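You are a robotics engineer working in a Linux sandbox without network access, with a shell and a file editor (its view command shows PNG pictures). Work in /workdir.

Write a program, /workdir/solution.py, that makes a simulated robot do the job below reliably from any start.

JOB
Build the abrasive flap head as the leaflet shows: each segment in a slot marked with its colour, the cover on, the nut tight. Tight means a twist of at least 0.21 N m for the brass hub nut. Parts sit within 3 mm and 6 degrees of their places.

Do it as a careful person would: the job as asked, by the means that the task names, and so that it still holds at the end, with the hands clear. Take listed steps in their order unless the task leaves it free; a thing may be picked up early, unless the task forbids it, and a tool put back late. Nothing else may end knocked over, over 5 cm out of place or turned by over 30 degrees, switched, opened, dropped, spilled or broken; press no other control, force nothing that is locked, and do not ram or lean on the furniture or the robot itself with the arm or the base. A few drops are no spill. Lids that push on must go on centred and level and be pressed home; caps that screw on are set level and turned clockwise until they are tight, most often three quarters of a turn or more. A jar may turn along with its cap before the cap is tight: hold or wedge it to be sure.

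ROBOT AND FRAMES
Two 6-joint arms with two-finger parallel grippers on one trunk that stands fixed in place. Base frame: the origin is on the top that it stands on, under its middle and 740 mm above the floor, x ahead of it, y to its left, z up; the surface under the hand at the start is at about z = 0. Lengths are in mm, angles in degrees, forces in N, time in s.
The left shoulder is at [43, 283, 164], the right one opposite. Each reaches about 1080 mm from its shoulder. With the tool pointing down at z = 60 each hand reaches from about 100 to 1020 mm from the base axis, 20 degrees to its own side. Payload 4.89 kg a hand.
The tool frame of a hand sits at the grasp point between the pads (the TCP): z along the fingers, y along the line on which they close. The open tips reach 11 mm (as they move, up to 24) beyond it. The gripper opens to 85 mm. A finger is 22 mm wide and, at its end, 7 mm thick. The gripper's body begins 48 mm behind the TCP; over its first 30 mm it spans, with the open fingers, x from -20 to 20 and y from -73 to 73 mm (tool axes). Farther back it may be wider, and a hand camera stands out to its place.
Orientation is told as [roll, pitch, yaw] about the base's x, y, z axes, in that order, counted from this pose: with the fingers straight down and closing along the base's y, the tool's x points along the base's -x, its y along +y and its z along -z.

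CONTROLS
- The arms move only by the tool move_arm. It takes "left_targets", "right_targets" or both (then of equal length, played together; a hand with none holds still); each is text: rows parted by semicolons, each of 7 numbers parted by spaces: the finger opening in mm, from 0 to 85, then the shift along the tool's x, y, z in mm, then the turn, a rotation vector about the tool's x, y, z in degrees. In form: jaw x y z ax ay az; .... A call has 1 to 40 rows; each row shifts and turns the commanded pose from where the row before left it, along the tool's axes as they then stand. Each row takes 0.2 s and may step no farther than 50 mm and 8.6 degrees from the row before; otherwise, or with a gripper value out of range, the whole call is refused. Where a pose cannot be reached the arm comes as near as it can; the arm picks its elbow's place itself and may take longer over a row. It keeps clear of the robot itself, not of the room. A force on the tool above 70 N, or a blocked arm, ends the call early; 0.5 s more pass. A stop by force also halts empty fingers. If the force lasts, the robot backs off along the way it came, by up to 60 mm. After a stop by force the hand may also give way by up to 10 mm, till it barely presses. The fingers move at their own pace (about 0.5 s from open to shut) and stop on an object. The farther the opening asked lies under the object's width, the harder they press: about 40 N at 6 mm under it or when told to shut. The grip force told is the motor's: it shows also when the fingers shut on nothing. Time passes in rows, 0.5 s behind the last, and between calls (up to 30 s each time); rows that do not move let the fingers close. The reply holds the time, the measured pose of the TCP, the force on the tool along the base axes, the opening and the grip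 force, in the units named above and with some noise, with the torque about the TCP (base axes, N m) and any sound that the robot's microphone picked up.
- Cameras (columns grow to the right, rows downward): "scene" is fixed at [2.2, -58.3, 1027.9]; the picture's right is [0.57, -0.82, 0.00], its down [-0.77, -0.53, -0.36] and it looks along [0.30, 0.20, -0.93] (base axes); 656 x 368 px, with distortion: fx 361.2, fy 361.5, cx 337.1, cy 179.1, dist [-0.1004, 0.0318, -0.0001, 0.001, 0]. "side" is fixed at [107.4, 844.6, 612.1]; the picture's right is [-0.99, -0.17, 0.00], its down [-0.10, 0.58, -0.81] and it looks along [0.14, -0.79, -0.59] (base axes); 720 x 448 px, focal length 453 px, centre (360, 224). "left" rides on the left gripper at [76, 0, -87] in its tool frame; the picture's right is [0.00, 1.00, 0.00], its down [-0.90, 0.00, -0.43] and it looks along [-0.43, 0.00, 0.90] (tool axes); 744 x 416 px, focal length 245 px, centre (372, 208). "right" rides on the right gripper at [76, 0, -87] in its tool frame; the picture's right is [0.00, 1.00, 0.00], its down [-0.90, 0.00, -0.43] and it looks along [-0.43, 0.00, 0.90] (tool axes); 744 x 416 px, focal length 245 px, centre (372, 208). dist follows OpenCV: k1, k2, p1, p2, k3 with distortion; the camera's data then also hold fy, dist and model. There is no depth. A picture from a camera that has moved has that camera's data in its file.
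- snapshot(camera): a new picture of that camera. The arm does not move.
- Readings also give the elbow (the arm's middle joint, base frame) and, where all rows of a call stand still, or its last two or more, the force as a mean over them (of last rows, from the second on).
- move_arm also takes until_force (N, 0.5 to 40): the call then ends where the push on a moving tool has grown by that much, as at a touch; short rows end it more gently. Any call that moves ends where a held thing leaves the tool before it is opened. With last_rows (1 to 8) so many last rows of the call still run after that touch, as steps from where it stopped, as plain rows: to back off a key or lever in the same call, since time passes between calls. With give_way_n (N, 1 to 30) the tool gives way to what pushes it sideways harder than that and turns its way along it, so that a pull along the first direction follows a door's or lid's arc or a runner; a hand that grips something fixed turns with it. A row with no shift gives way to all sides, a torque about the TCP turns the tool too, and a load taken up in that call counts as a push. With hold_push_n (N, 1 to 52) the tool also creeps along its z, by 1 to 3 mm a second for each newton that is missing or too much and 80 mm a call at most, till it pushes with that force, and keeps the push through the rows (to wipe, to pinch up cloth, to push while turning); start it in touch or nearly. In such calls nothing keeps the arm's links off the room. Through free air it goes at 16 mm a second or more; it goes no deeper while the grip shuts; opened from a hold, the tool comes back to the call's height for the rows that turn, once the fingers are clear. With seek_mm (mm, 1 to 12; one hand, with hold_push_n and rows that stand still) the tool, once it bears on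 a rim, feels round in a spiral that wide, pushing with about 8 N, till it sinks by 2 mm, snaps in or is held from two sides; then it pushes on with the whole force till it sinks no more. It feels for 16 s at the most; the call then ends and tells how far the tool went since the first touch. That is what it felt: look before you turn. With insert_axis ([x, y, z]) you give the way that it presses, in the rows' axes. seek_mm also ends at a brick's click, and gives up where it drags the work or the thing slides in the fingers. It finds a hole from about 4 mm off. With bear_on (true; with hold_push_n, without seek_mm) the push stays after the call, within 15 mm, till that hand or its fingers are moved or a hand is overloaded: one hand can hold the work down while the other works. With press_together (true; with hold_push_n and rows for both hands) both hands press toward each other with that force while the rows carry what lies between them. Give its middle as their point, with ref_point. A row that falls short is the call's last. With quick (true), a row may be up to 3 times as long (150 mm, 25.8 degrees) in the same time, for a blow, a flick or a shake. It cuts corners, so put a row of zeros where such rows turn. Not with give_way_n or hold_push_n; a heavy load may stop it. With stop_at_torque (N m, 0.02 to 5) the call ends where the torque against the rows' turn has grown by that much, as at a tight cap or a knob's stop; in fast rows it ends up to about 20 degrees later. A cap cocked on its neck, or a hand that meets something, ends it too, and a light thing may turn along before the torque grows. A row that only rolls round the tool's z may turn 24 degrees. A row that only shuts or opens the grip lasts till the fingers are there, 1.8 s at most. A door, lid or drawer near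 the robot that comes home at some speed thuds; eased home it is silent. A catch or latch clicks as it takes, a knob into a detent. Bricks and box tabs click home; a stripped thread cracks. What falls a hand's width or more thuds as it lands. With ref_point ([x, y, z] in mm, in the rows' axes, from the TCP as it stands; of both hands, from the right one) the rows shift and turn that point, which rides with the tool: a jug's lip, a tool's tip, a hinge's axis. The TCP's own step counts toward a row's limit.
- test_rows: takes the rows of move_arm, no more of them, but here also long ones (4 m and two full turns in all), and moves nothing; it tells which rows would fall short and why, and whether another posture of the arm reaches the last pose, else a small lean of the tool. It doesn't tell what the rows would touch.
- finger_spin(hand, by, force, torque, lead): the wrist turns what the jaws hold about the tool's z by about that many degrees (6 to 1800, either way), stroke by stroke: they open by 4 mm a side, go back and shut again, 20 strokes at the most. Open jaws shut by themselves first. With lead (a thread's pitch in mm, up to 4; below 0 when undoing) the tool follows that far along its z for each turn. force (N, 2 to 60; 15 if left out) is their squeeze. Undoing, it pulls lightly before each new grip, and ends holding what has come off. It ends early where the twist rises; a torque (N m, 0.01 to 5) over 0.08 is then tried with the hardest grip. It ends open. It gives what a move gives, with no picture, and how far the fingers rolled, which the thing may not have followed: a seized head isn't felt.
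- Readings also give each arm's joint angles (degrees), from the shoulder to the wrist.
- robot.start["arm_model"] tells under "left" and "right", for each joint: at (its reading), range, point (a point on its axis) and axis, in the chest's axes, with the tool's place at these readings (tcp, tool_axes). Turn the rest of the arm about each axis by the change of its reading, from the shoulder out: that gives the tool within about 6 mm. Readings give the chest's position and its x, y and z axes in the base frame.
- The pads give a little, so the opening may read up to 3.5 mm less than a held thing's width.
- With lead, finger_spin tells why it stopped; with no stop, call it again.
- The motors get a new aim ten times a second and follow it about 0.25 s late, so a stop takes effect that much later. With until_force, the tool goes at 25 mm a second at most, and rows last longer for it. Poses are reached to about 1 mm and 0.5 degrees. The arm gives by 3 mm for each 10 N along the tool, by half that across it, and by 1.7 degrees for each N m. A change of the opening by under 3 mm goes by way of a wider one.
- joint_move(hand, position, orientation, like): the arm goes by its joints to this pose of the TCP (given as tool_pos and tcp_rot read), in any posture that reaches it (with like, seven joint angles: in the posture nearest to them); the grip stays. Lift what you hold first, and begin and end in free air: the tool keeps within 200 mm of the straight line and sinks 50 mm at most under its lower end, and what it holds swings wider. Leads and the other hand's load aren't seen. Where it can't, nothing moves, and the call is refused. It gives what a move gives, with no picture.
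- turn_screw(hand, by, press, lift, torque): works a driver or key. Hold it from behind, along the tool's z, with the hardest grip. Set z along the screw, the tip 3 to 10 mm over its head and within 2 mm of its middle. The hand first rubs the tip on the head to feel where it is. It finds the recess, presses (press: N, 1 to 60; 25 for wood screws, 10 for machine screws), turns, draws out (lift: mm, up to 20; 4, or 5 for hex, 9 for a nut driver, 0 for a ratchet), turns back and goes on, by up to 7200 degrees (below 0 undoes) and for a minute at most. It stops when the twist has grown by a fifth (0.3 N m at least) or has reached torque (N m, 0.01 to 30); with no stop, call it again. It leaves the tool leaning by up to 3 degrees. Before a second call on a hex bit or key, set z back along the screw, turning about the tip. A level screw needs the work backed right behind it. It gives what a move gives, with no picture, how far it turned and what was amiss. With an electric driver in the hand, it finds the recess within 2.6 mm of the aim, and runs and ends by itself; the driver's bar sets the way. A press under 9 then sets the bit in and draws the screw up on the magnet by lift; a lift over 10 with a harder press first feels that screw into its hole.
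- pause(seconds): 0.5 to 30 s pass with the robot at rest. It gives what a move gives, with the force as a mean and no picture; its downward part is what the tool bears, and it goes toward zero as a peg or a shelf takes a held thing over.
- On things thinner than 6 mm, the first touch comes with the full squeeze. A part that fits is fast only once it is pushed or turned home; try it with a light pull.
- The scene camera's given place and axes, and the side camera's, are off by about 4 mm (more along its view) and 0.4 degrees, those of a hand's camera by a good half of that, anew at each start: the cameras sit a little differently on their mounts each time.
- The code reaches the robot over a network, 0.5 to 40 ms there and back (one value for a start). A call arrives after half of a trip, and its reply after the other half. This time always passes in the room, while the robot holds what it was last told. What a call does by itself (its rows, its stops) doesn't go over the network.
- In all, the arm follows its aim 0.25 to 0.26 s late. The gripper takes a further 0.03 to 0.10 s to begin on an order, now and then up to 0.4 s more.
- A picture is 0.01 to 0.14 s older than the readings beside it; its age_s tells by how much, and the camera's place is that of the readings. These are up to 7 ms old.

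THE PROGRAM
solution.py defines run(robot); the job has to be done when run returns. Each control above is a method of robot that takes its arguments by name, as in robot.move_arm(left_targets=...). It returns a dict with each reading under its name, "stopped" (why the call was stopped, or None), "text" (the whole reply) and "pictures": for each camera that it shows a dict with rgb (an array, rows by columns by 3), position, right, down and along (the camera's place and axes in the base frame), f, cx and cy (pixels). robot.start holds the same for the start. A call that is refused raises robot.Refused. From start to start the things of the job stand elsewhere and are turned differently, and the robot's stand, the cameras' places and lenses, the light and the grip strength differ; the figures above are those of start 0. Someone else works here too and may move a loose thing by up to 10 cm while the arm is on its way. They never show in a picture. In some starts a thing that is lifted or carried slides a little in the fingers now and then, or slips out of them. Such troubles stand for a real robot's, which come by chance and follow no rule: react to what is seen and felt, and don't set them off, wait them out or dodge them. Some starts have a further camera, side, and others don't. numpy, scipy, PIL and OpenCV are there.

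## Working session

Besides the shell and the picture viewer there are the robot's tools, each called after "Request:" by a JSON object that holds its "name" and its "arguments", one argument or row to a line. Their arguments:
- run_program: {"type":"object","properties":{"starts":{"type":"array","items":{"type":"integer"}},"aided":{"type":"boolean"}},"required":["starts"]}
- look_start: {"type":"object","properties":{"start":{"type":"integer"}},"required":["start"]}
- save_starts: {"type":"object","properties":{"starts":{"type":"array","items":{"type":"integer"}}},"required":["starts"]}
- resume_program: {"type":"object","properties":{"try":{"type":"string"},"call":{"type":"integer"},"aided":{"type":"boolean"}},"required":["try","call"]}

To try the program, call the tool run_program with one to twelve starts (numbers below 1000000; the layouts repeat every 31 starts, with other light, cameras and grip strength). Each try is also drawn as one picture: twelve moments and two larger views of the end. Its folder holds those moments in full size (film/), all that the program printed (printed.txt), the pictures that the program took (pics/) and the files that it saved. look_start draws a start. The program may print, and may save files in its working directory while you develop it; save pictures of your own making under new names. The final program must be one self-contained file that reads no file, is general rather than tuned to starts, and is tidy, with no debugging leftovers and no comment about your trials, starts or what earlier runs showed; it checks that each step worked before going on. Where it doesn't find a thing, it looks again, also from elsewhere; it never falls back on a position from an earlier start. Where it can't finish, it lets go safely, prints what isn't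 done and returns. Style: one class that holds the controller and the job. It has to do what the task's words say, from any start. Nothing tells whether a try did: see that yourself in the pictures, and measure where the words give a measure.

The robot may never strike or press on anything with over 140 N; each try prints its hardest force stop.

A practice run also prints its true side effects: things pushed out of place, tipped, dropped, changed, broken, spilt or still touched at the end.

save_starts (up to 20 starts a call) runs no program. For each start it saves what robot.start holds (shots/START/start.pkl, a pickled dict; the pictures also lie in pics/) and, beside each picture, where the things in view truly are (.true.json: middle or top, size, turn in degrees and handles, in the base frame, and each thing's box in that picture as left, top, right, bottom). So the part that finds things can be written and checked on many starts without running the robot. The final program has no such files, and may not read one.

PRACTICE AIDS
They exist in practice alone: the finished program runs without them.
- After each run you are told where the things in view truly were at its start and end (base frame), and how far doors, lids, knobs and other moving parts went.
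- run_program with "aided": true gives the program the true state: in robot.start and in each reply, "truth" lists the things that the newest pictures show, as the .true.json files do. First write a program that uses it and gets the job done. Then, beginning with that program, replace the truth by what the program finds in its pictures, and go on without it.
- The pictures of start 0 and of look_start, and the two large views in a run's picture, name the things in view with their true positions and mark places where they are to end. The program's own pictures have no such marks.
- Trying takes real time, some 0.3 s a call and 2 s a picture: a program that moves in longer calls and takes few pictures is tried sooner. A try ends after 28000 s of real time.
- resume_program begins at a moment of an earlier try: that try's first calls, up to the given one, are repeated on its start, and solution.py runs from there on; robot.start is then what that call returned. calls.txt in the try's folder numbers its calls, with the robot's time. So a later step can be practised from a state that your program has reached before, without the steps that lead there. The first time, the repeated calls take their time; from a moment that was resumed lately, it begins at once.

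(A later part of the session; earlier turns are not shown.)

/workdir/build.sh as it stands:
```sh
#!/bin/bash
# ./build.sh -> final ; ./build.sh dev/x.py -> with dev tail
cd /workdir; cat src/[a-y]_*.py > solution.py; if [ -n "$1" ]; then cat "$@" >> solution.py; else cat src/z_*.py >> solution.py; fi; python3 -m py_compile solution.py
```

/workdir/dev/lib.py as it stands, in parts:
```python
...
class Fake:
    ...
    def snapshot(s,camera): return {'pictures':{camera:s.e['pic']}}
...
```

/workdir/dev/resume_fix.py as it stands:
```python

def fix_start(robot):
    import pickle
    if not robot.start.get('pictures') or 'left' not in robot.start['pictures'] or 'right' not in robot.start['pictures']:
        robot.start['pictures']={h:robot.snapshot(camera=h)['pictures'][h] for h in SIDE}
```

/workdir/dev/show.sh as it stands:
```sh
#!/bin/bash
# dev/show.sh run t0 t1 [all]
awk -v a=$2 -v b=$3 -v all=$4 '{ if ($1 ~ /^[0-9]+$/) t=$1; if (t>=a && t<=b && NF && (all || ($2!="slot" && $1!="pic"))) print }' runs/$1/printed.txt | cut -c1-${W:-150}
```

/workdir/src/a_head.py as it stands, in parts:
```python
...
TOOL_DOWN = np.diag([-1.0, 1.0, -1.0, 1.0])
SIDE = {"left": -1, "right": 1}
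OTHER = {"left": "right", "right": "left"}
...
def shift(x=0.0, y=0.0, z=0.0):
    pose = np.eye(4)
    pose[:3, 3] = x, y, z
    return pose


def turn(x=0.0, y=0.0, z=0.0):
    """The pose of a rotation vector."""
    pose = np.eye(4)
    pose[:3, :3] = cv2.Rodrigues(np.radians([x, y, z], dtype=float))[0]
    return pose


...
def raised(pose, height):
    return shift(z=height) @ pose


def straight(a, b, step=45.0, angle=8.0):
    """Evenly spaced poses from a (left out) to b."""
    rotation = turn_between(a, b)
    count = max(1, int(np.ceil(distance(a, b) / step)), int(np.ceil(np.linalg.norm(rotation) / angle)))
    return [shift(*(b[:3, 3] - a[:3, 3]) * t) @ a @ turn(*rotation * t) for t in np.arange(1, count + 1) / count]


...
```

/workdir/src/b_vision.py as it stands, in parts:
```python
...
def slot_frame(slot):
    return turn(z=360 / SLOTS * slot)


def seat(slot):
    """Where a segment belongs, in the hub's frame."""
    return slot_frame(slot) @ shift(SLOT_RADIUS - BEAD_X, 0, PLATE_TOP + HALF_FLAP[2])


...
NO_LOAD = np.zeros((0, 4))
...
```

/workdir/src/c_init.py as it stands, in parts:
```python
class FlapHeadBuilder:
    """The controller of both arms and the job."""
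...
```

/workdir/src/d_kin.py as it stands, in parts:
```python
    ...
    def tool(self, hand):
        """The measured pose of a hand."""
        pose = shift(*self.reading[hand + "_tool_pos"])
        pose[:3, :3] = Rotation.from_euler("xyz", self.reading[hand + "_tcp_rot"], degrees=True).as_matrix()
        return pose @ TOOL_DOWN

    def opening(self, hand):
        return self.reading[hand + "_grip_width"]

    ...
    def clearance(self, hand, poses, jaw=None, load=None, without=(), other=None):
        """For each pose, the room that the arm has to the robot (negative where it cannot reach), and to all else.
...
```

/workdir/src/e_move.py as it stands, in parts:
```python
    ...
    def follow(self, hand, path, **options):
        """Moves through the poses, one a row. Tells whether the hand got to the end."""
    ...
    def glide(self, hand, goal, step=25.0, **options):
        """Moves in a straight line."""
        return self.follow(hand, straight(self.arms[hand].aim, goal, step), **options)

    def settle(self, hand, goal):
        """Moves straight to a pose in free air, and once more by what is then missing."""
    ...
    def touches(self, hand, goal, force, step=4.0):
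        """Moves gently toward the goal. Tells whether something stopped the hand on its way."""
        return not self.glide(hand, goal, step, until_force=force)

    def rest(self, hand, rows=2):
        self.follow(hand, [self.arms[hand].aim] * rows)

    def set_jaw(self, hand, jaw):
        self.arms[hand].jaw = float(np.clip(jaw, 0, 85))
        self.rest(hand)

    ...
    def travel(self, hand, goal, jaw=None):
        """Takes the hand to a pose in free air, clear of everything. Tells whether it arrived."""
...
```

View /tmp/g.png

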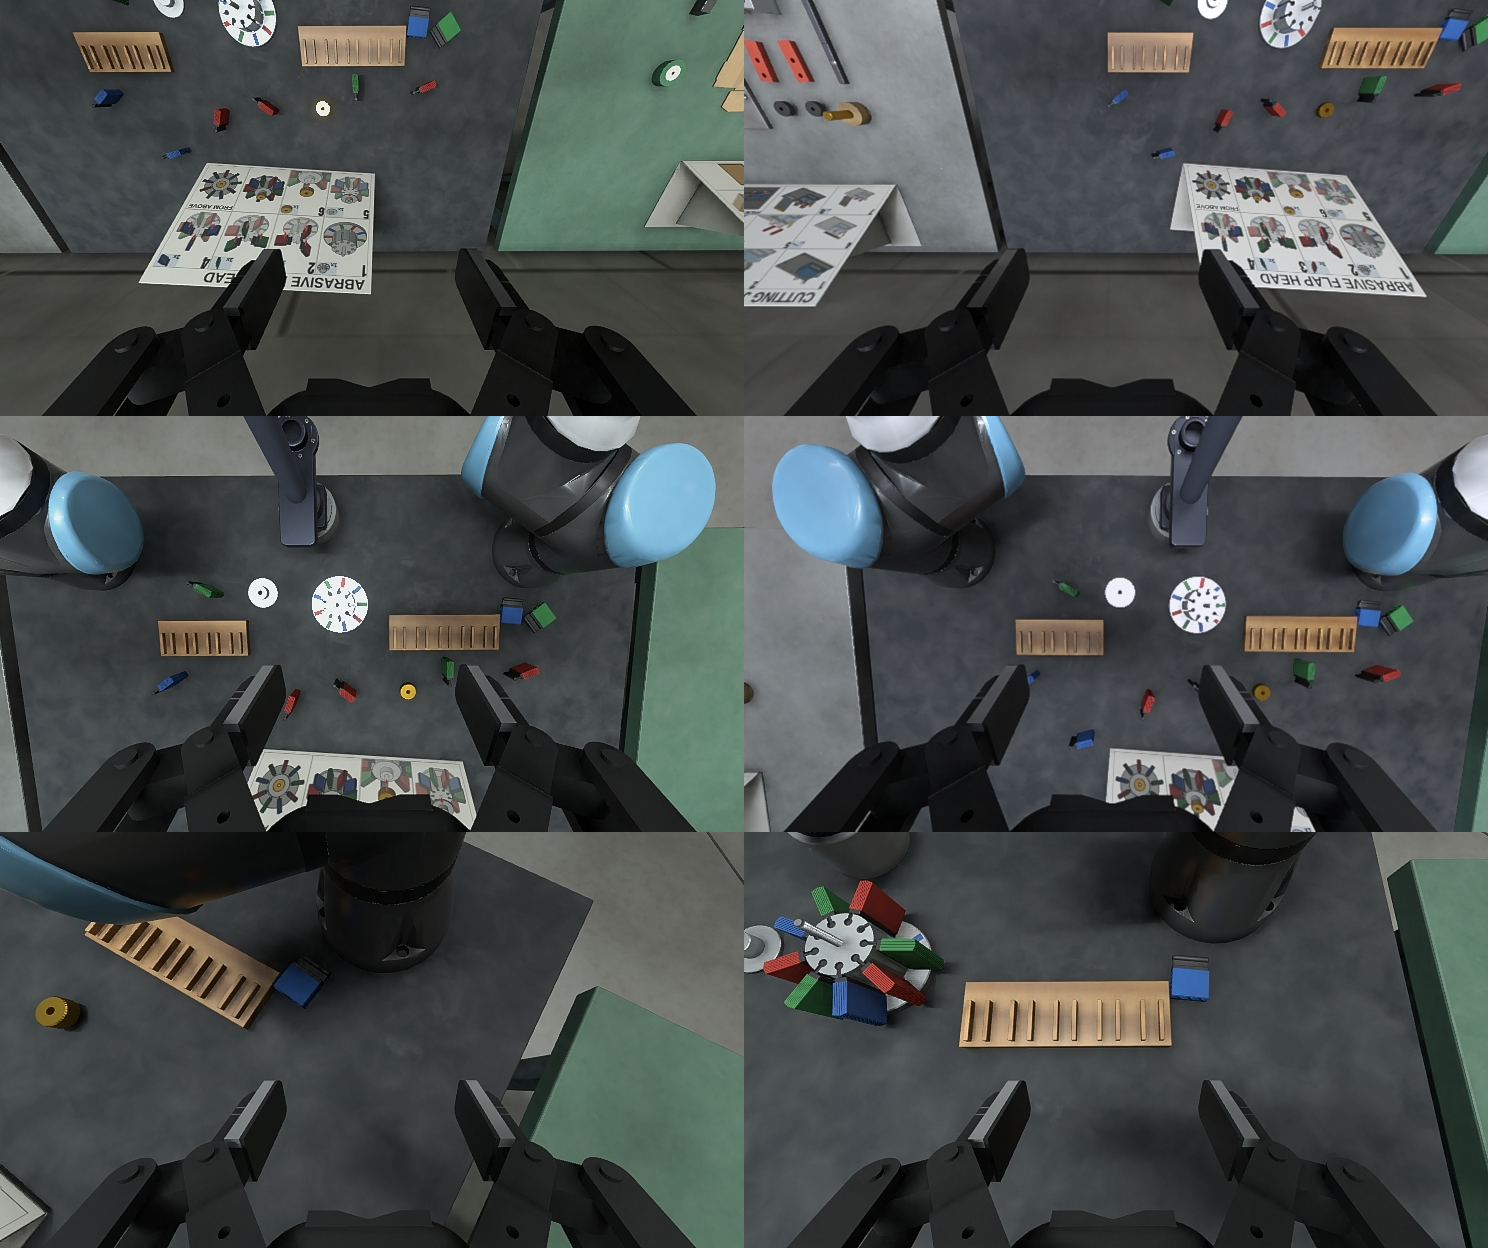

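```bash
cd /workdir && dev/show.sh 016_start7 860 1030 | grep -v hub; awk '$2>975 && $2<1005' runs/016_start7/calls.txt | tr '\n' ';'; grep -h "closed 3[01]" runs/016_*/printed.txt | cut -c1-30 | tr '\n' ';'
cat > dev/exp2.py <<'EOF'

def run(robot):
    fix_start(robot)
    b=FlapHeadBuilder(robot); h=min(SIDE,key=lambda h:b.tool(h)[2,3]); b.arms[h].jaw=0
    def show(tag):
        r=b.reading; s=robot.snapshot(camera=h); t={t['name']:t for t in s['truth']}
        print(tag,r[h+'_tool_pos'],r[h+'_tcp_rot'][2],'F',r[h+'_ft_force'],'T',r[h+'_wrist_torque'][2],r[h+'_gripper_force'],[(v['yaw']) for k,v in t.items() if k in('brass hub nut','slotted hub','hub cover')])
    show('start')
    for push in (8,12):
        T=b.arms[h].aim
        b.follow(h,[T]*5,hold_push_n=push,bear_on=True); show('push')
        n=0
        for k in range(40):
            T=b.arms[h].aim; a=12 if abs(b.reading[h+'_wrist_torque'][2])<.1 and push==8 else 3
            p=straight(T,T@turn(z=a),9,2)
            b.follow(h,p+p[-1:]*3,hold_push_n=push,bear_on=True); show('turn')
            n+=a==3
            if n>11: break
        b.set_jaw(h,47); b.arms[h].aim=b.tool(h); show('open')
        b.glide(h,raised(b.arms[h].aim,92-b.arms[h].aim[2,3])@turn(z=-40)); b.set_jaw(h,0)
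    b.set_jaw(h,47); b.glide(h,raised(b.arms[h].aim,80))
EOF
./build.sh dev/resume_fix.py dev/exp2.py
```

```text
863 cover 0.38 [2.14, -1.11, 1.7] 4.61
863 nut 0.97 [0.07, 0.06, 73.34] 0.22
863 STEP tighten the nut 0
878 closed 32.00 24.60 [1.5, -1.3, 0.4] [-0.57, 0.53, -0.16]
886 stroke False 12 295.60 False [-0.7, -0.14, -8.34] [-1.6, 3.1, 11.3] [0.06, 0.06, 0.04] 31.00
902 stroke False 12 295.90 False [0.4, -0.24, -2.31] [-1.3, 2.7, 10.9] [0.08, 0.09, 0.0] 30.70
918 stroke False 12 296.30 False [0.2, -0.24, -2.29] [-0.3, 2.2, 10.1] [0.09, 0.08, 0.03] 30.90
933 stroke False 12 296.10 False [0.3, 0.46, -1.46] [-1.9, 2.4, 11.3] [0.08, 0.07, 0.02] 30.90
950 stroke False 12 295.50 False [0.6, -0.54, -2.53] [2.4, 0.0, 9.3] [0.04, 0.09, 0.03] 30.70
965 stroke False 12 296.20 False [-1.0, 0.06, -2.1] [-7.5, 1.5, 12.0] [0.05, 0.09, 0.03] 30.60
982 stroke False 12 296.40 False [0.1, -0.04, -1.67] [-1.4, 3.0, 9.8] [0.07, 0.04, 0.04] 30.80
992 stroke False 12 87.40 True [-0.6, -0.04, 0.05] [-0.2, 0.5, 1.1] [-0.02, 0.04, -0.09] 30.50
1002 stroke True 16 18.30 True [-0.4, -1.74, -14.7] [-0.7, 1.2, 0.5] [0.07, -0.08, -0.13] 31.20
1015 nut 0.89 [-0.11, 0.05, 65.92] 0.19
The flap head is built.
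603 981.5 s move_arm;604 983.0 s move_arm;605 986.1 s move_arm;606 986.8 s move_arm;607 987.5 s move_arm;608 988.6 s move_arm;609 992.2 s move_arm;610 993.4 s move_arm;611 994.8 s move_arm;612 995.5 s move_arm;613 997.1 s move_arm;614 1001.8 s move_arm;615 1002.9 s move_arm;616 1003.9 s move_arm;628 closed 31.80 43.80 [1.2, -;662 closed 31.20 44.10 [-0.9, ;695 closed 31.20 43.50 [-1.6, ;741 closed 31.70 31.60 [-0.9, ;773 closed 31.20 31.50 [-0.4, ;643 closed 31.40 36.10 [-0.5, ;674 closed 31.80 36.90 [-2.7, ;709 closed 31.70 32.80 [-0.3, ;739 closed 31.80 32.30 [0.9, 3;618 closed 31.20 38.10 [-1.0, ;654 closed 31.10 37.90 [-0.5, ;
```

Request:
{"name": "resume_program", "arguments": {
  "try": "016_start7",
  "call": 608,
  "aided": true
}}

```text
start 7: the program ran to its end; ended at 1059 s after 81 calls; force stops 0; side effects: none; picture: runs/017_start7/film.png
truly, at the start (base frame, mm): slotted hub middle [218.0, -42.0, 40.0], turned -89.0 degrees; coarse abrasive segment middle [251.0, 101.0, 20.0], turned 0.0 degrees; medium abrasive segment middle [250.0, 290.0, 20.0], turned 133.0 degrees; fine abrasive segment middle [316.0, 153.0, 20.0], turned -157.0 degrees; coarse abrasive segment middle [168.0, -368.0, 32.0], turned 75.0 degrees; medium abrasive segment middle [165.0, 58.0, 20.0], turned 159.0 degrees; fine abrasive segment middle [321.0, 14.0, 20.0], turned 0.0 degrees; coarse abrasive segment middle [103.0, 174.0, 20.0], turned 119.0 degrees; medium abrasive segment middle [220.0, -189.0, 20.0], turned -69.0 degrees; fine abrasive segment middle [371.0, -107.0, 20.0], turned 72.0 degrees; hub cover middle [64.0, -131.0, 8.0], turned 65.0 degrees; brass hub nut middle [364.0, 280.0, 9.0], turned -73.0 degrees; flap head leaflet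 middle [532.0, -11.0, 133.0], turned -97.0 degrees
truly, at the end (base frame, mm): slotted hub middle [218.0, -42.0, 40.0], turned -90.0 degrees; coarse abrasive segment middle [240.0, -4.0, 30.0], turned 60.0 degrees; medium abrasive segment middle [185.0, -70.0, 30.0], turned -140.0 degrees; fine abrasive segment middle [210.0, -86.0, 30.0], turned -101.0 degrees; coarse abrasive segment middle [174.0, -41.0, 30.0], turned 179.0 degrees; medium abrasive segment middle [260.0, -57.0, 30.0], turned -20.0 degrees; fine abrasive segment middle [260.0, -27.0, 30.0], turned 19.0 degrees; coarse abrasive segment middle [240.0, -80.0, 30.0], turned -60.0 degrees; medium abrasive segment middle [210.0, 1.0, 30.0], turned 100.0 degrees; fine abrasive segment middle [186.0, -13.0, 30.0], turned 139.0 degrees; hub cover middle [218.0, -42.0, 58.0], turned -85.0 degrees; brass hub nut middle [218.0, -42.0, 75.0], turned 55.0 degrees; ribbed block middle [180.0, 210.0, 10.0], turned -90.0 degrees; ribbed block middle [187.0, -295.0, 10.0], turned -84.0 degrees; flap head leaflet middle [532.0, -11.0, 133.0], turned -97.0 degrees
18.0, -41.6, 92.6] 37.7 F [-0.7, 1.6, 7.2] T -0.01 25.0 [-89.0, -84.0, 84.0]
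turn [218.0, -41.6, 92.5] 26.2 F [-0.4, 1.3, 8.2] T 0.1 24.6 [-89.0, -84.0, 73.0]
turn [218.0, -41.6, 92.5] 23.0 F [-1.4, -0.7, 7.9] T 0.11 24.3 [-89.0, -84.0, 70.0]
turn [218.0, -41.6, 92.5] 20.2 F [-2.3, -1.4, 8.2] T 0.16 25.2 [-89.0, -84.0, 67.0]
turn [218.0, -41.6, 92.5] 17.4 F [-0.5, 2.1, 8.8] T 0.18 24.5 [-89.0, -84.0, 64.0]
turn [218.0, -41.6, 92.4] 14.4 F [-1.5, 1.1, 7.8] T 0.17 24.7 [-89.0, -84.0, 61.0]
turn [218.1, -41.6, 92.4] 11.3 F [-1.8, 1.1, 8.0] T 0.25 24.8 [-90.0, -84.0, 58.0]
turn [218.1, -41.6, 92.2] 8.4 F [-1.1, 1.9, 7.9] T 0.23 24.6 [-90.0, -84.0, 56.0]
turn [218.3, -41.8, 91.7] 5.3 F [-0.7, 2.3, 7.3] T 0.13 25.0 [-90.0, -84.0, 56.0]
turn [218.3, -41.9, 90.9] 1.9 F [-0.9, 0.6, 7.8] T 0.13 24.8 [-90.0, -84.0, 56.0]
turn [218.4, -41.9, 90.4] -0.8 F [-1.1, 1.6, 7.4] T 0.18 24.8 [-90.0, -85.0, 56.0]
turn [218.4, -41.9, 89.8] -3.7 F [1.3, 1.2, 6.4] T 0.14 24.5 [-90.0, -85.0, 56.0]
turn [218.4, -41.8, 89.4] -7.1 F [-1.2, 2.8, 10.3] T 0.04 24.8 [-90.0, -85.0, 56.0]
turn [218.4, -41.7, 87.5] -18.8 F [0.9, -1.3, 5.1] T 0.18 24.6 [-90.0, -85.0, 56.0]
turn [218.4, -41.6, 87.1] -21.7 F [0.8, -2.5, 6.2] T 0.2 24.7 [-90.0, -85.0, 55.0]
open [217.9, -40.5, 84.2] -22.2 F [0.3, -0.6, -0.4] T -0.01 0.1 [-90.0, -85.0, 55.0]
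push [218.2, -41.7, 90.7] 17.7 F [-0.6, 3.8, 12.1] T -0.07 24.2 [-90.0, -85.0, 55.0]
turn [218.1, -41.6, 89.2] 14.4 F [-1.9, 3.4, 11.4] T -0.11 23.5 [-90.0, -85.0, 55.0]
turn [218.1, -41.8, 87.8] 12.1 F [-2.1, 3.7, 12.2] T -0.01 22.6 [-90.0, -85.0, 55.0]
turn [218.4, -41.7, 87.4] 9.2 F [-3.1, 3.6, 12.0] T 0.18 22.8 [-90.0, -85.0, 55.0]
turn [218.5, -41.6, 86.6] 6.5 F [-1.9, 4.0, 10.9] T 0.19 22.4 [-90.0, -85.0, 55.0]
turn [218.7, -41.9, 84.7] 3.2 F [-2.7, 4.1, 11.0] T 0.13 23.4 [-90.0, -85.0, 55.0]
turn [218.9, -41.9, 83.5] -0.1 F [0.5, 2.0, 11.8] T 0.14 23.5 [-90.0, -85.0, 55.0]
turn [218.7, -41.9, 82.6] -2.9 F [-2.8, 4.7, 12.3] T 0.07 24.2 [-90.0, -85.0, 55.0]
turn [218.8, -41.9, 81.1] -6.0 F [0.1, 2.5, 11.5] T 0.02 24.1 [-90.0, -85.0, 55.0]
turn [218.8, -42.4, 79.3] -9.1 F [-1.5, 3.8, 10.7] T 0.03 23.3 [-90.0, -85.0, 55.0]
turn [218.4, -42.3, 77.7] -12.3 F [-2.5, 3.3, 10.6] T -0.05 22.9 [-90.0, -85.0, 55.0]
turn [218.0, -42.2, 77.5] -15.0 F [-2.1, -0.1, 11.2] T 0.07 22.5 [-90.0, -85.0, 55.0]
turn [217.9, -42.1, 77.5] -17.9 F [-4.1, 0.0, 13.2] T 0.1 22.1 [-90.0, -85.0, 55.0]
open [218.3, -42.0, 75.3] -18.3 F [-1.8, 0.3, 5.8] T 0.04 0.0 [-90.0, -85.0, 55.0]
```

```bash
cd /workdir && cat runs/017_start7/printed.txt | cut -c1-110 | head -20; grep closed runs/016_start7/printed.txt | cut -c1-24 | tr '\n' ';'
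```

```text
start [217.7, -41.8, 93.5] 109.7 F [0.1, 0.4, 1.5] T 0.02 25.0 [-89.0, -84.0, 158.0]
push [217.8, -41.9, 93.3] 109.7 F [-1.1, 1.2, 8.3] T 0.02 25.2 [-89.0, -84.0, 158.0]
turn [217.8, -41.9, 93.1] 98.0 F [-0.9, 1.9, 8.8] T 0.02 24.6 [-89.0, -84.0, 145.0]
turn [217.9, -41.9, 93.1] 86.0 F [-1.8, 1.7, 7.8] T 0.02 24.7 [-89.0, -84.0, 133.0]
turn [217.9, -41.9, 93.0] 73.8 F [0.1, 2.0, 7.6] T 0.02 25.0 [-89.0, -84.0, 120.0]
turn [217.9, -41.5, 92.7] 61.7 F [-1.3, -1.5, 5.7] T 0.04 25.3 [-89.0, -84.0, 108.0]
turn [218.0, -41.5, 92.6] 49.9 F [-2.2, -1.6, 7.8] T 0.02 24.6 [-89.0, -84.0, 96.0]
turn [218.0, -41.6, 92.6] 37.7 F [-0.7, 1.6, 7.2] T -0.01 25.0 [-89.0, -84.0, 84.0]
turn [218.0, -41.6, 92.5] 26.2 F [-0.4, 1.3, 8.2] T 0.1 24.6 [-89.0, -84.0, 73.0]
turn [218.0, -41.6, 92.5] 23.0 F [-1.4, -0.7, 7.9] T 0.11 24.3 [-89.0, -84.0, 70.0]
turn [218.0, -41.6, 92.5] 20.2 F [-2.3, -1.4, 8.2] T 0.16 25.2 [-89.0, -84.0, 67.0]
turn [218.0, -41.6, 92.5] 17.4 F [-0.5, 2.1, 8.8] T 0.18 24.5 [-89.0, -84.0, 64.0]
turn [218.0, -41.6, 92.4] 14.4 F [-1.5, 1.1, 7.8] T 0.17 24.7 [-89.0, -84.0, 61.0]
turn [218.1, -41.6, 92.4] 11.3 F [-1.8, 1.1, 8.0] T 0.25 24.8 [-90.0, -84.0, 58.0]
turn [218.1, -41.6, 92.2] 8.4 F [-1.1, 1.9, 7.9] T 0.23 24.6 [-90.0, -84.0, 56.0]
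turn [218.3, -41.8, 91.7] 5.3 F [-0.7, 2.3, 7.3] T 0.13 25.0 [-90.0, -84.0, 56.0]
turn [218.3, -41.9, 90.9] 1.9 F [-0.9, 0.6, 7.8] T 0.13 24.8 [-90.0, -84.0, 56.0]
turn [218.4, -41.9, 90.4] -0.8 F [-1.1, 1.6, 7.4] T 0.18 24.8 [-90.0, -85.0, 56.0]
turn [218.4, -41.9, 89.8] -3.7 F [1.3, 1.2, 6.4] T 0.14 24.5 [-90.0, -85.0, 56.0]
turn [218.4, -41.8, 89.4] -7.1 F [-1.2, 2.8, 10.3] T 0.04 24.8 [-90.0, -85.0, 56.0]
74 closed 11.90 25.00 [0;109 closed 11.70 25.10 [;170 closed 12.10 24.70 [;217 closed 39.30 24.60 [;286 closed 49.90 25.20 [;324 closed 12.10 24.80 [;394 closed 49.90 25.00 [;425 closed 12.00 24.40 [;465 closed 12.20 25.00 [;526 closed 50.20 24.90 [;557 closed 12.20 25.10 [;608 closed 12.10 24.20 [;657 closed 11.60 24.80 [;705 closed 11.90 24.70 [;744 closed 11.90 24.70 [;792 closed 25.80 24.70 [;838 closed 32.10 25.10 [;878 closed 32.00 24.60 [;
```

```bash
cd /workdir
cat > dev/exp2.py <<'EOF'

def run(robot):
    fix_start(robot)
    b=FlapHeadBuilder(robot); h=min(SIDE,key=lambda h:b.tool(h)[2,3]); b.arms[h].jaw=0; o=OTHER[h]
    def show(tag):
        r=b.reading; s=robot.snapshot(camera=h); t={t['name']:t for t in s['truth']}
        print(tag,r[h+'_tool_pos'],r[h+'_tcp_rot'][2],'F',r[h+'_ft_force'],'T',r[h+'_wrist_torque'][2],r[h+'_gripper_force'],[(v['yaw']) for k,v in t.items() if k in('brass hub nut','slotted hub','hub cover')])
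    show('start')
    for a in (70,6,6,6,6,6,6):
        T=b.arms[h].aim;p=straight(T,T@turn(z=a),9,2)
        b.follow(h,p+p[-1:]*3); show('turn')
    b.set_jaw(h,47)
    b.hub=shift(218,-41.6); b.covered=True
    s=robot.snapshot(camera=h); yaw=[t['yaw'] for t in s['truth'] if t['name']=='slotted hub'][0]
    b.hub=b.hub@turn(z=yaw+30); b.seated={k:seat(k) for k in range(9)}
    b.leaflet=shift(532,-11)@turn(z=-7)@shift(-94)
    b.glide(h,b.arms[h].aim@turn(z=-90))
    opts=[b.hub@slot_frame(k)@shift(48,0,50)@turn(y=sl)@turn(z=180)@TOOL_DOWN@shift(11,0,-24) for k in range(9) for sl in (50,60)]
    r=np.array(b.clearance(o,opts,0,NO_LOAD,('hub',),other=b.arms[h].aim));print(r.round())
    G=opts[r.min(0).argmax()]
    print(b.travel(o,raised(G,8)@shift(z=-70),0.0), b.glide(o,raised(G,8)), b.reading['text'][-300:])
    print(b.touches(o,raised(G,-12),15,2),b.tool(o)[:3,3]-G[:3,3],b.reading[o+'_ft_force'])
    b.glide(o,raised(b.arms[o].aim,-4),1); b.rest(o);print(b.tool(o)[:3,3]-G[:3,3],b.reading[o+'_ft_force'])
    b.set_jaw(h,0); show('held')
    for a in (4,4,4,4,4,4,4):
        T=b.arms[h].aim;p=straight(T,T@turn(z=a),9,2)
        b.follow(h,p+p[-1:]*3); show('turn')
    for tq in (0.3,0.4):
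        b.reading=robot.finger_spin(hand=h,by=20,force=60,torque=tq); show('spin'); print({k:v for k,v in b.reading.items() if not k.startswith(('left_','right_','chest','text','truth'))})
    b.arms[h].aim=b.tool(h);b.set_jaw(h,47); b.glide(h,raised(b.arms[h].aim,80)); b.glide(o,raised(b.arms[o].aim,10)@shift(z=-30))
    print(' '*2500)
EOF
./build.sh dev/resume_fix.py dev/exp2.py
```

```text
(no output)
```

Request:
{"name": "resume_program", "arguments": {
  "try": "016_start7",
  "call": 608,
  "aided": true
}}

```text
start 7: the program ran to its end; ended at 1056 s after 48 calls; force stops 0; side effects: none; picture: runs/018_start7/film.png
truly, at the start (base frame, mm): slotted hub middle [218.0, -42.0, 40.0], turned -89.0 degrees; coarse abrasive segment middle [251.0, 101.0, 20.0], turned 0.0 degrees; medium abrasive segment middle [250.0, 290.0, 20.0], turned 133.0 degrees; fine abrasive segment middle [316.0, 153.0, 20.0], turned -157.0 degrees; coarse abrasive segment middle [168.0, -368.0, 32.0], turned 75.0 degrees; medium abrasive segment middle [165.0, 58.0, 20.0], turned 159.0 degrees; fine abrasive segment middle [321.0, 14.0, 20.0], turned 0.0 degrees; coarse abrasive segment middle [103.0, 174.0, 20.0], turned 119.0 degrees; medium abrasive segment middle [220.0, -189.0, 20.0], turned -69.0 degrees; fine abrasive segment middle [371.0, -107.0, 20.0], turned 72.0 degrees; hub cover middle [64.0, -131.0, 8.0], turned 65.0 degrees; brass hub nut middle [364.0, 280.0, 9.0], turned -73.0 degrees; flap head leaflet middle [532.0, -11.0, 133.0], turned -97.0 degrees
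truly, at the end (base frame, mm): slotted hub middle [222.0, -33.0, 40.0], turned -123.0 degrees; coarse abrasive segment middle [261.0, -13.0, 30.0], turned 27.0 degrees; medium abrasive segment middle [179.0, -38.0, 30.0], turned -171.0 degrees; fine abrasive segment middle [193.0, -66.0, 30.0], turned -131.0 degrees; coarse abrasive segment middle [185.0, -8.0, 30.0], turned 147.0 degrees; medium abrasive segment middle [250.0, -66.0, 30.0], turned -46.0 degrees; fine abrasive segment middle [266.0, -43.0, 30.0], turned -14.0 degrees; coarse abrasive segment middle [221.0, -76.0, 30.0], turned -92.0 degrees; medium abrasive segment middle [240.0, 8.0, 30.0], turned 66.0 degrees; fine abrasive segment middle [210.0, 10.0, 30.0], turned 105.0 degrees; hub cover middle [222.0, -33.0, 58.0], turned -118.0 degrees; brass hub nut middle [222.0, -33.0, 75.0], turned 24.0 degrees; flap head leaflet middle [532.0, -11.0, 133.0], turned -97.0 degrees; ribbed block middle [187.0, -295.0, 10.0], turned -84.0 degrees; ribbed block middle [180.0, 210.0, 10.0], turned -90.0 degrees
```

```bash
cd /workdir && cat runs/018_start7/printed.txt | cut -c1-420 | grep -v "^ *$"
```

```text
start [217.7, -41.8, 93.5] 109.7 F [0.1, 0.4, 1.5] T 0.02 25.0 [-89.0, -84.0, 158.0]
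turn [218.0, -42.0, 93.3] 39.9 F [-1.4, -2.6, 2.3] T 0.04 24.8 [-90.0, -85.0, 87.0]
turn [217.6, -41.9, 93.2] 33.8 F [-0.7, -2.9, 2.3] T 0.05 25.1 [-90.0, -85.0, 81.0]
turn [217.6, -41.9, 93.2] 28.2 F [-0.8, -0.5, -0.4] T 0.05 24.7 [-90.0, -85.0, 75.0]
turn [217.6, -41.9, 93.2] 22.1 F [0.7, 0.1, -0.3] T 0.09 25.0 [-90.0, -85.0, 69.0]
turn [218.0, -41.4, 93.2] 16.0 F [-0.2, -0.4, 0.0] T 0.17 24.5 [-91.0, -86.0, 63.0]
turn [218.7, -41.5, 93.0] 9.7 F [1.7, 1.4, 0.0] T 0.03 24.6 [-95.0, -90.0, 56.0]
turn [218.0, -41.5, 93.3] 4.3 F [0.6, -0.6, 1.1] T 0.16 25.0 [-98.0, -93.0, 51.0]
[[   0.    1.    4.    4.    1.    1.  -48.  -21.  -70.  -73.  -66.  -65.
   -64.  -60.  -22.  -16. -121. -128.]
 [  35.    8.   15.  -23.   13.  -27.   35.    8.   35.    8.    9.    4.
   -15.  -34.   25.    8.   35.    8.]]
True True ht_gripper_force: 15.2
right_joint angles: [16.3, 13.8, 0.0, 122.9, 96.8, 57.7, -147.7]
right_elbow: [155.5, -385.6, 575.2]
right joints allow a turn about the tool's z of: [320.0, -20.0]
chest position: [0.2, -0.1, 164.0]
chest axes: [[1.0, 0.0, 0.0002], [0.0, 1.0, -0.0001], [-0.0002, 0.0001, 1.0]]
True [ 6.84243971 -1.81462348 13.39958624] [1.1, -1.2, 3.4]
[ 8.14243971 -2.91462348 11.19958624] [3.7, -1.4, 10.5]
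held [217.0, -41.6, 92.6] 93.8 F [-3.1, 2.3, 0.5] T -0.01 24.5 [-98.0, -93.0, 51.0]
turn [217.3, -41.1, 92.5] 90.0 F [-3.1, 1.1, 1.4] T 0.17 24.7 [-100.0, -94.0, 49.0]
turn [217.1, -41.8, 92.6] 86.2 F [-3.8, 0.6, 1.0] T 0.15 25.0 [-100.0, -95.0, 49.0]
turn [217.1, -41.8, 92.5] 82.3 F [-2.6, 1.8, 1.0] T 0.11 24.6 [-101.0, -95.0, 48.0]
turn [216.9, -42.1, 92.5] 78.2 F [-4.8, 0.6, 0.8] T 0.11 24.7 [-101.0, -96.0, 48.0]
turn [216.8, -41.6, 92.5] 73.9 F [-4.0, 0.1, 0.8] T 0.11 25.1 [-102.0, -97.0, 46.0]
turn [216.5, -41.2, 92.4] 69.8 F [-4.5, 0.8, 0.5] T 0.09 24.3 [-102.0, -97.0, 46.0]
turn [216.7, -40.8, 92.3] 65.6 F [-5.2, 1.1, 0.5] T 0.02 24.7 [-102.0, -97.0, 46.0]
spin [215.3, -39.5, 91.8] 55.9 F [-0.3, -0.9, -0.1] T 0.0 0.1 [-107.0, -101.0, 41.0]
{'stopped': 'the twist at the wrist rose to the torque asked for', 't': 1047.5, 'fingers rolled': 2.0, 'strokes': 2, 'pictures': {}}
spin [214.9, -36.8, 92.6] 35.9 F [0.7, 0.2, 0.1] T -0.01 0.0 [-123.0, -118.0, 24.0]
{'stopped': None, 't': 1053.3, 'fingers rolled': 20.0, 'strokes': 1, 'pictures': {}}
```

```bash
cd /workdir && cat > dev/exp2.py <<'EOF'

def run(robot):
    fix_start(robot)
    b=FlapHeadBuilder(robot); h=min(SIDE,key=lambda h:b.tool(h)[2,3]); b.arms[h].jaw=0; o=OTHER[h]
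    def show(tag):
        r=b.reading; s=robot.snapshot(camera=h); t={t['name']:t for t in s['truth']}
        print(tag,r[h+'_tool_pos'],r[h+'_tcp_rot'][2],'F',r[h+'_ft_force'],'T',r[h+'_wrist_torque'][2],r[h+'_gripper_force'],b.opening(h),[(v['yaw']) for k,v in t.items() if k in('brass hub nut','slotted hub')])
    for a in (80,):
        T=b.arms[h].aim;p=straight(T,T@turn(z=a),9,4)
        b.follow(h,p+p[-1:]*3); show('turn')
    b.set_jaw(h,47); b.glide(h,raised(b.arms[h].aim,22)@turn(z=-60)); b.set_jaw(h,24); show('above')
    b.touches(h,raised(b.arms[h].aim,-15),4,2); show('touch')
    for push in (35,):
        T=b.arms[h].aim
        b.follow(h,[T]*6,hold_push_n=push,bear_on=True); show('push')
        for k in range(16):
            T=b.arms[h].aim; p=straight(T,T@turn(z=3),9,2)
            b.follow(h,p+p[-1:]*3,hold_push_n=push,bear_on=True); show('turn')
    b.arms[h].aim=b.tool(h); b.glide(h,raised(b.arms[h].aim,50)); show('up')
    print(' '*2500)
EOF
./build.sh dev/resume_fix.py dev/exp2.py
```

```text
(no output)
```

Request:
{"name": "resume_program", "arguments": {
  "try": "016_start7",
  "call": 608,
  "aided": true
}}

```text
start 7: the program ran to its end; ended at 1028 s after 46 calls; force stops 0; side effects: none; picture: runs/019_start7/film.png
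truly, at the start (base frame, mm): slotted hub middle [218.0, -42.0, 40.0], turned -89.0 degrees; coarse abrasive segment middle [251.0, 101.0, 20.0], turned 0.0 degrees; medium abrasive segment middle [250.0, 290.0, 20.0], turned 133.0 degrees; fine abrasive segment middle [316.0, 153.0, 20.0], turned -157.0 degrees; coarse abrasive segment middle [168.0, -368.0, 32.0], turned 75.0 degrees; medium abrasive segment middle [165.0, 58.0, 20.0], turned 159.0 degrees; fine abrasive segment middle [321.0, 14.0, 20.0], turned 0.0 degrees; coarse abrasive segment middle [103.0, 174.0, 20.0], turned 119.0 degrees; medium abrasive segment middle [220.0, -189.0, 20.0], turned -69.0 degrees; fine abrasive segment middle [371.0, -107.0, 20.0], turned 72.0 degrees; hub cover middle [64.0, -131.0, 8.0], turned 65.0 degrees; brass hub nut middle [364.0, 280.0, 9.0], turned -73.0 degrees; flap head leaflet middle [532.0, -11.0, 133.0], turned -97.0 degrees
truly, at the end (base frame, mm): slotted hub middle [219.0, -41.0, 40.0], turned -90.0 degrees; coarse abrasive segment middle [241.0, -3.0, 30.0], turned 60.0 degrees; medium abrasive segment middle [186.0, -69.0, 30.0], turned -140.0 degrees; fine abrasive segment middle [212.0, -85.0, 30.0], turned -100.0 degrees; coarse abrasive segment middle [175.0, -40.0, 30.0], turned 180.0 degrees; medium abrasive segment middle [261.0, -56.0, 30.0], turned -20.0 degrees; fine abrasive segment middle [261.0, -26.0, 30.0], turned 19.0 degrees; coarse abrasive segment middle [241.0, -79.0, 30.0], turned -60.0 degrees; medium abrasive segment middle [211.0, 2.0, 30.0], turned 100.0 degrees; fine abrasive segment middle [186.0, -12.0, 30.0], turned 139.0 degrees; hub cover middle [219.0, -41.0, 58.0], turned -85.0 degrees; brass hub nut middle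 [219.0, -41.0, 75.0], turned 64.0 degrees; ribbed block middle [187.0, -295.0, 10.0], turned -84.0 degrees; ribbed block middle [180.0, 210.0, 10.0], turned -90.0 degrees; flap head leaflet middle [532.0, -11.0, 133.0], turned -97.0 degrees
```

```bash
cd /workdir && cat runs/019_start7/printed.txt | cut -c1-420 | grep -v "^ *$"
```

```text
turn [217.8, -41.8, 93.2] 29.6 F [-0.3, -0.1, 0.1] T 0.09 24.8 30.9 [-89.0, 77.0]
above [217.8, -41.5, 114.9] 89.8 F [-0.1, -1.2, 0.2] T 0.0 0.1 23.3 [-89.0, 77.0]
touch [218.2, -41.7, 108.0] 89.8 F [0.4, 0.7, -0.7] T -0.01 0.1 23.3 [-89.0, 77.0]
push [218.5, -41.9, 107.6] 89.7 F [-2.4, 8.0, 35.1] T -0.04 4.5 25.5 [-89.0, 77.0]
turn [218.4, -42.2, 107.5] 86.7 F [-3.3, 4.3, 35.4] T 0.09 4.1 25.5 [-89.0, 75.0]
turn [218.8, -42.6, 107.5] 83.7 F [-3.4, 3.5, 34.7] T 0.13 3.7 25.5 [-89.0, 74.0]
turn [218.6, -43.3, 107.7] 80.9 F [-2.2, 2.2, 34.8] T 0.09 3.7 25.5 [-89.0, 72.0]
turn [218.6, -43.6, 107.8] 77.8 F [-3.5, 0.8, 35.1] T 0.16 4.0 25.3 [-89.0, 71.0]
turn [218.4, -44.2, 107.7] 75.0 F [-3.9, -0.1, 34.5] T 0.11 2.7 25.3 [-89.0, 70.0]
turn [218.3, -44.5, 107.7] 72.2 F [-5.2, -3.0, 33.6] T 0.25 3.0 25.3 [-89.0, 69.0]
turn [218.1, -44.9, 107.8] 69.0 F [-6.2, -2.7, 33.4] T 0.21 3.6 25.3 [-89.0, 68.0]
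turn [217.8, -45.1, 107.7] 66.1 F [-6.7, -4.8, 33.1] T 0.1 3.8 25.3 [-90.0, 67.0]
turn [217.9, -45.3, 107.7] 63.0 F [-6.6, -6.3, 33.9] T 0.19 4.0 25.3 [-90.0, 67.0]
turn [217.8, -45.5, 107.7] 60.2 F [-5.8, -5.6, 36.5] T 0.17 4.0 25.3 [-90.0, 66.0]
turn [217.2, -45.5, 107.6] 57.0 F [-8.0, -5.6, 36.7] T 0.28 3.6 25.3 [-90.0, 66.0]
turn [217.2, -45.7, 107.6] 54.2 F [-8.5, -6.0, 34.6] T 0.29 3.8 25.3 [-90.0, 65.0]
turn [217.0, -45.6, 107.6] 51.3 F [-8.4, -6.0, 33.3] T 0.25 3.0 25.3 [-90.0, 65.0]
turn [216.9, -45.7, 107.6] 48.2 F [-8.1, -6.9, 34.4] T 0.3 3.1 25.3 [-90.0, 64.0]
turn [216.7, -45.6, 107.7] 45.1 F [-9.1, -5.7, 36.4] T 0.26 3.6 25.3 [-90.0, 64.0]
turn [216.2, -45.3, 107.7] 42.3 F [-9.7, -5.4, 35.9] T 0.35 4.4 25.4 [-90.0, 64.0]
up [216.6, -43.8, 111.3] 42.2 F [0.2, -0.3, 0.7] T -0.01 0.1 23.8 [-90.0, 64.0]
```

```bash
cd /workdir && cat > dev/exp2.py <<'EOF'

def run(robot):
    fix_start(robot)
    b=FlapHeadBuilder(robot); h=min(SIDE,key=lambda h:b.tool(h)[2,3]); b.arms[h].jaw=0; o=OTHER[h]
    def show(tag):
        r=b.reading; s=robot.snapshot(camera=h); t={t['name']:t for t in s['truth']}
        print(tag,r[h+'_tool_pos'],r[h+'_tcp_rot'][2],'F',r[h+'_ft_force'],'T',r[h+'_wrist_torque'][2],r[h+'_gripper_force'],[(v['yaw']) for k,v in t.items() if k in('brass hub nut','slotted hub')],t['slotted hub']['centre'])
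    for a in (60,):
        T=b.arms[h].aim;p=straight(T,T@turn(z=a),9,2)
        b.follow(h,p+p[-1:]*3); show('turn')
    b.set_jaw(h,47)
    b.hub=shift(218,-41.6); b.covered=True
    s=robot.snapshot(camera=h); yaw=[t['yaw'] for t in s['truth'] if t['name']=='slotted hub'][0]
    b.hub=b.hub@turn(z=yaw+30); b.seated={k:seat(k) for k in range(9)}
    b.leaflet=shift(532,-11)@turn(z=-7)@shift(-94)
    b.glide(h,b.arms[h].aim@turn(z=-70))
    opts=[b.hub@slot_frame(k)@shift(48,0,49)@turn(y=sl)@turn(z=180)@TOOL_DOWN@shift(-11,0,-24) for k in range(9) for sl in (45,52)]
    r=np.array(b.clearance(o,opts,0,NO_LOAD,('hub',),other=b.arms[h].aim));print(r.round())
    G=opts[r.min(0).argmax()]
    print(b.travel(o,raised(G,8)@shift(z=-70),0.0), b.settle(o,raised(G,8)))
    print(b.touches(o,raised(G,-12),5,2),b.tool(o)[:3,3]-G[:3,3],b.reading[o+'_ft_force'])
    print(b.glide(o,raised(b.arms[o].aim,-5),1)); b.rest(o);print(b.tool(o)[:3,3]-G[:3,3],b.reading[o+'_ft_force'])
    for by,tq in ((50,0.25),(10,0.3),(10,0.35),(10,0.45)):
        b.reading=robot.finger_spin(hand=h,by=by,force=60,torque=tq,lead=1.25); show('spin'); print({k:v for k,v in b.reading.items() if not k.startswith(('left_','right_','chest','text','truth'))},b.reading[o+'_ft_force'])
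    b.arms[h].aim=b.tool(h);b.set_jaw(h,47); b.glide(h,raised(b.arms[h].aim,80)); b.glide(o,raised(b.arms[o].aim,10)@shift(z=-30))
    print(' '*2500)
EOF
./build.sh dev/resume_fix.py dev/exp2.py
```

```text
(no output)
```

Request:
{"name": "resume_program", "arguments": {
  "try": "016_start7",
  "call": 608,
  "aided": true
}}

```text
start 7: the program ran to its end; ended at 1060 s after 24 calls; force stops 0; side effects: none; picture: runs/020_start7/film.png
truly, at the start (base frame, mm): slotted hub middle [218.0, -42.0, 40.0], turned -89.0 degrees; coarse abrasive segment middle [251.0, 101.0, 20.0], turned 0.0 degrees; medium abrasive segment middle [250.0, 290.0, 20.0], turned 133.0 degrees; fine abrasive segment middle [316.0, 153.0, 20.0], turned -157.0 degrees; coarse abrasive segment middle [168.0, -368.0, 32.0], turned 75.0 degrees; medium abrasive segment middle [165.0, 58.0, 20.0], turned 159.0 degrees; fine abrasive segment middle [321.0, 14.0, 20.0], turned 0.0 degrees; coarse abrasive segment middle [103.0, 174.0, 20.0], turned 119.0 degrees; medium abrasive segment middle [220.0, -189.0, 20.0], turned -69.0 degrees; fine abrasive segment middle [371.0, -107.0, 20.0], turned 72.0 degrees; hub cover middle [64.0, -131.0, 8.0], turned 65.0 degrees; brass hub nut middle [364.0, 280.0, 9.0], turned -73.0 degrees; flap head leaflet middle [532.0, -11.0, 133.0], turned -97.0 degrees
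truly, at the end (base frame, mm): slotted hub middle [218.0, -41.0, 40.0], turned -90.0 degrees; coarse abrasive segment middle [239.0, -4.0, 30.0], turned 61.0 degrees; medium abrasive segment middle [185.0, -70.0, 30.0], turned -140.0 degrees; fine abrasive segment middle [211.0, -85.0, 30.0], turned -100.0 degrees; coarse abrasive segment middle [174.0, -41.0, 30.0], turned 180.0 degrees; medium abrasive segment middle [259.0, -56.0, 30.0], turned -19.0 degrees; fine abrasive segment middle [259.0, -26.0, 30.0], turned 19.0 degrees; coarse abrasive segment middle [240.0, -79.0, 30.0], turned -59.0 degrees; medium abrasive segment middle [210.0, 1.0, 30.0], turned 101.0 degrees; fine abrasive segment middle [185.0, -13.0, 30.0], turned 139.0 degrees; hub cover middle [218.0, -41.0, 58.0], turned -85.0 degrees; brass hub nut middle [218.0, -41.0, 75.0], turned 55.0 degrees; flap head leaflet middle [532.0, -11.0, 133.0], turned -97.0 degrees; ribbed block middle [187.0, -295.0, 10.0], turned -84.0 degrees; ribbed block middle [180.0, 210.0, 10.0], turned -90.0 degrees
```

```bash
cd /workdir && cat runs/020_start7/printed.txt | cut -c1-420 | grep -v "^ *$"
```

```text
turn [217.9, -42.0, 93.3] 49.6 F [-1.4, -2.8, 2.3] T 0.06 24.8 [-90.0, 96.0] [218.0, -42.0, 40.0]
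[[ -36.  -21.  -11.  -10.  -21.  -20.  -85.  -79.  -87.  -73.  -58.  -49.
   -32.  -42.  -30.  -35.  -84. -117.]
 [  59.   46.   47.   17.   58.   29.   59.   46.   59.   46.   23.   13.
    -4.    2.   42.   41.   59.   46.]]
True None
True [-0.31309717 -1.13091479 -0.1439937 ] [0.5, 0.6, 0.4]
True
[-0.11309717 -1.03091479 -0.3439937 ] [-1.7, -1.0, 19.0]
spin [217.9, -42.0, 93.1] 77.6 F [-0.4, -0.6, 0.4] T 0.02 0.0 [-90.0, 63.0] [218.0, -42.0, 40.0]
{'stopped': 'the twist at the wrist rose to the torque asked for', 't': 1026.2, 'fingers rolled': 41.0, 'strokes': 2, 'pictures': {}} [-0.8, -1.4, 18.8]
spin [218.0, -41.7, 93.4] 72.7 F [-0.4, -0.1, -0.3] T -0.01 0.1 [-90.0, 57.0] [218.0, -42.0, 40.0]
{'stopped': 'the twist at the wrist rose to the torque asked for', 't': 1039.0, 'fingers rolled': 0.0, 'strokes': 2, 'pictures': {}} [-0.4, -1.0, 19.1]
spin [218.3, -40.9, 94.0] 68.5 F [0.0, 0.1, 0.0] T 0.0 0.1 [-90.0, 55.0] [218.0, -41.0, 40.0]
{'stopped': 'the twist at the wrist rose to the torque asked for', 't': 1051.8, 'fingers rolled': 0.0, 'strokes': 2, 'pictures': {}} [-0.1, -0.4, 19.5]
spin [218.5, -40.8, 94.1] 58.4 F [-0.6, -0.1, -0.3] T -0.02 0.1 [-90.0, 55.0] [218.0, -41.0, 40.0]
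{'stopped': None, 't': 1056.3, 'fingers rolled': 10.0, 'strokes': 1, 'pictures': {}} [-0.9, -0.3, 19.4]
```

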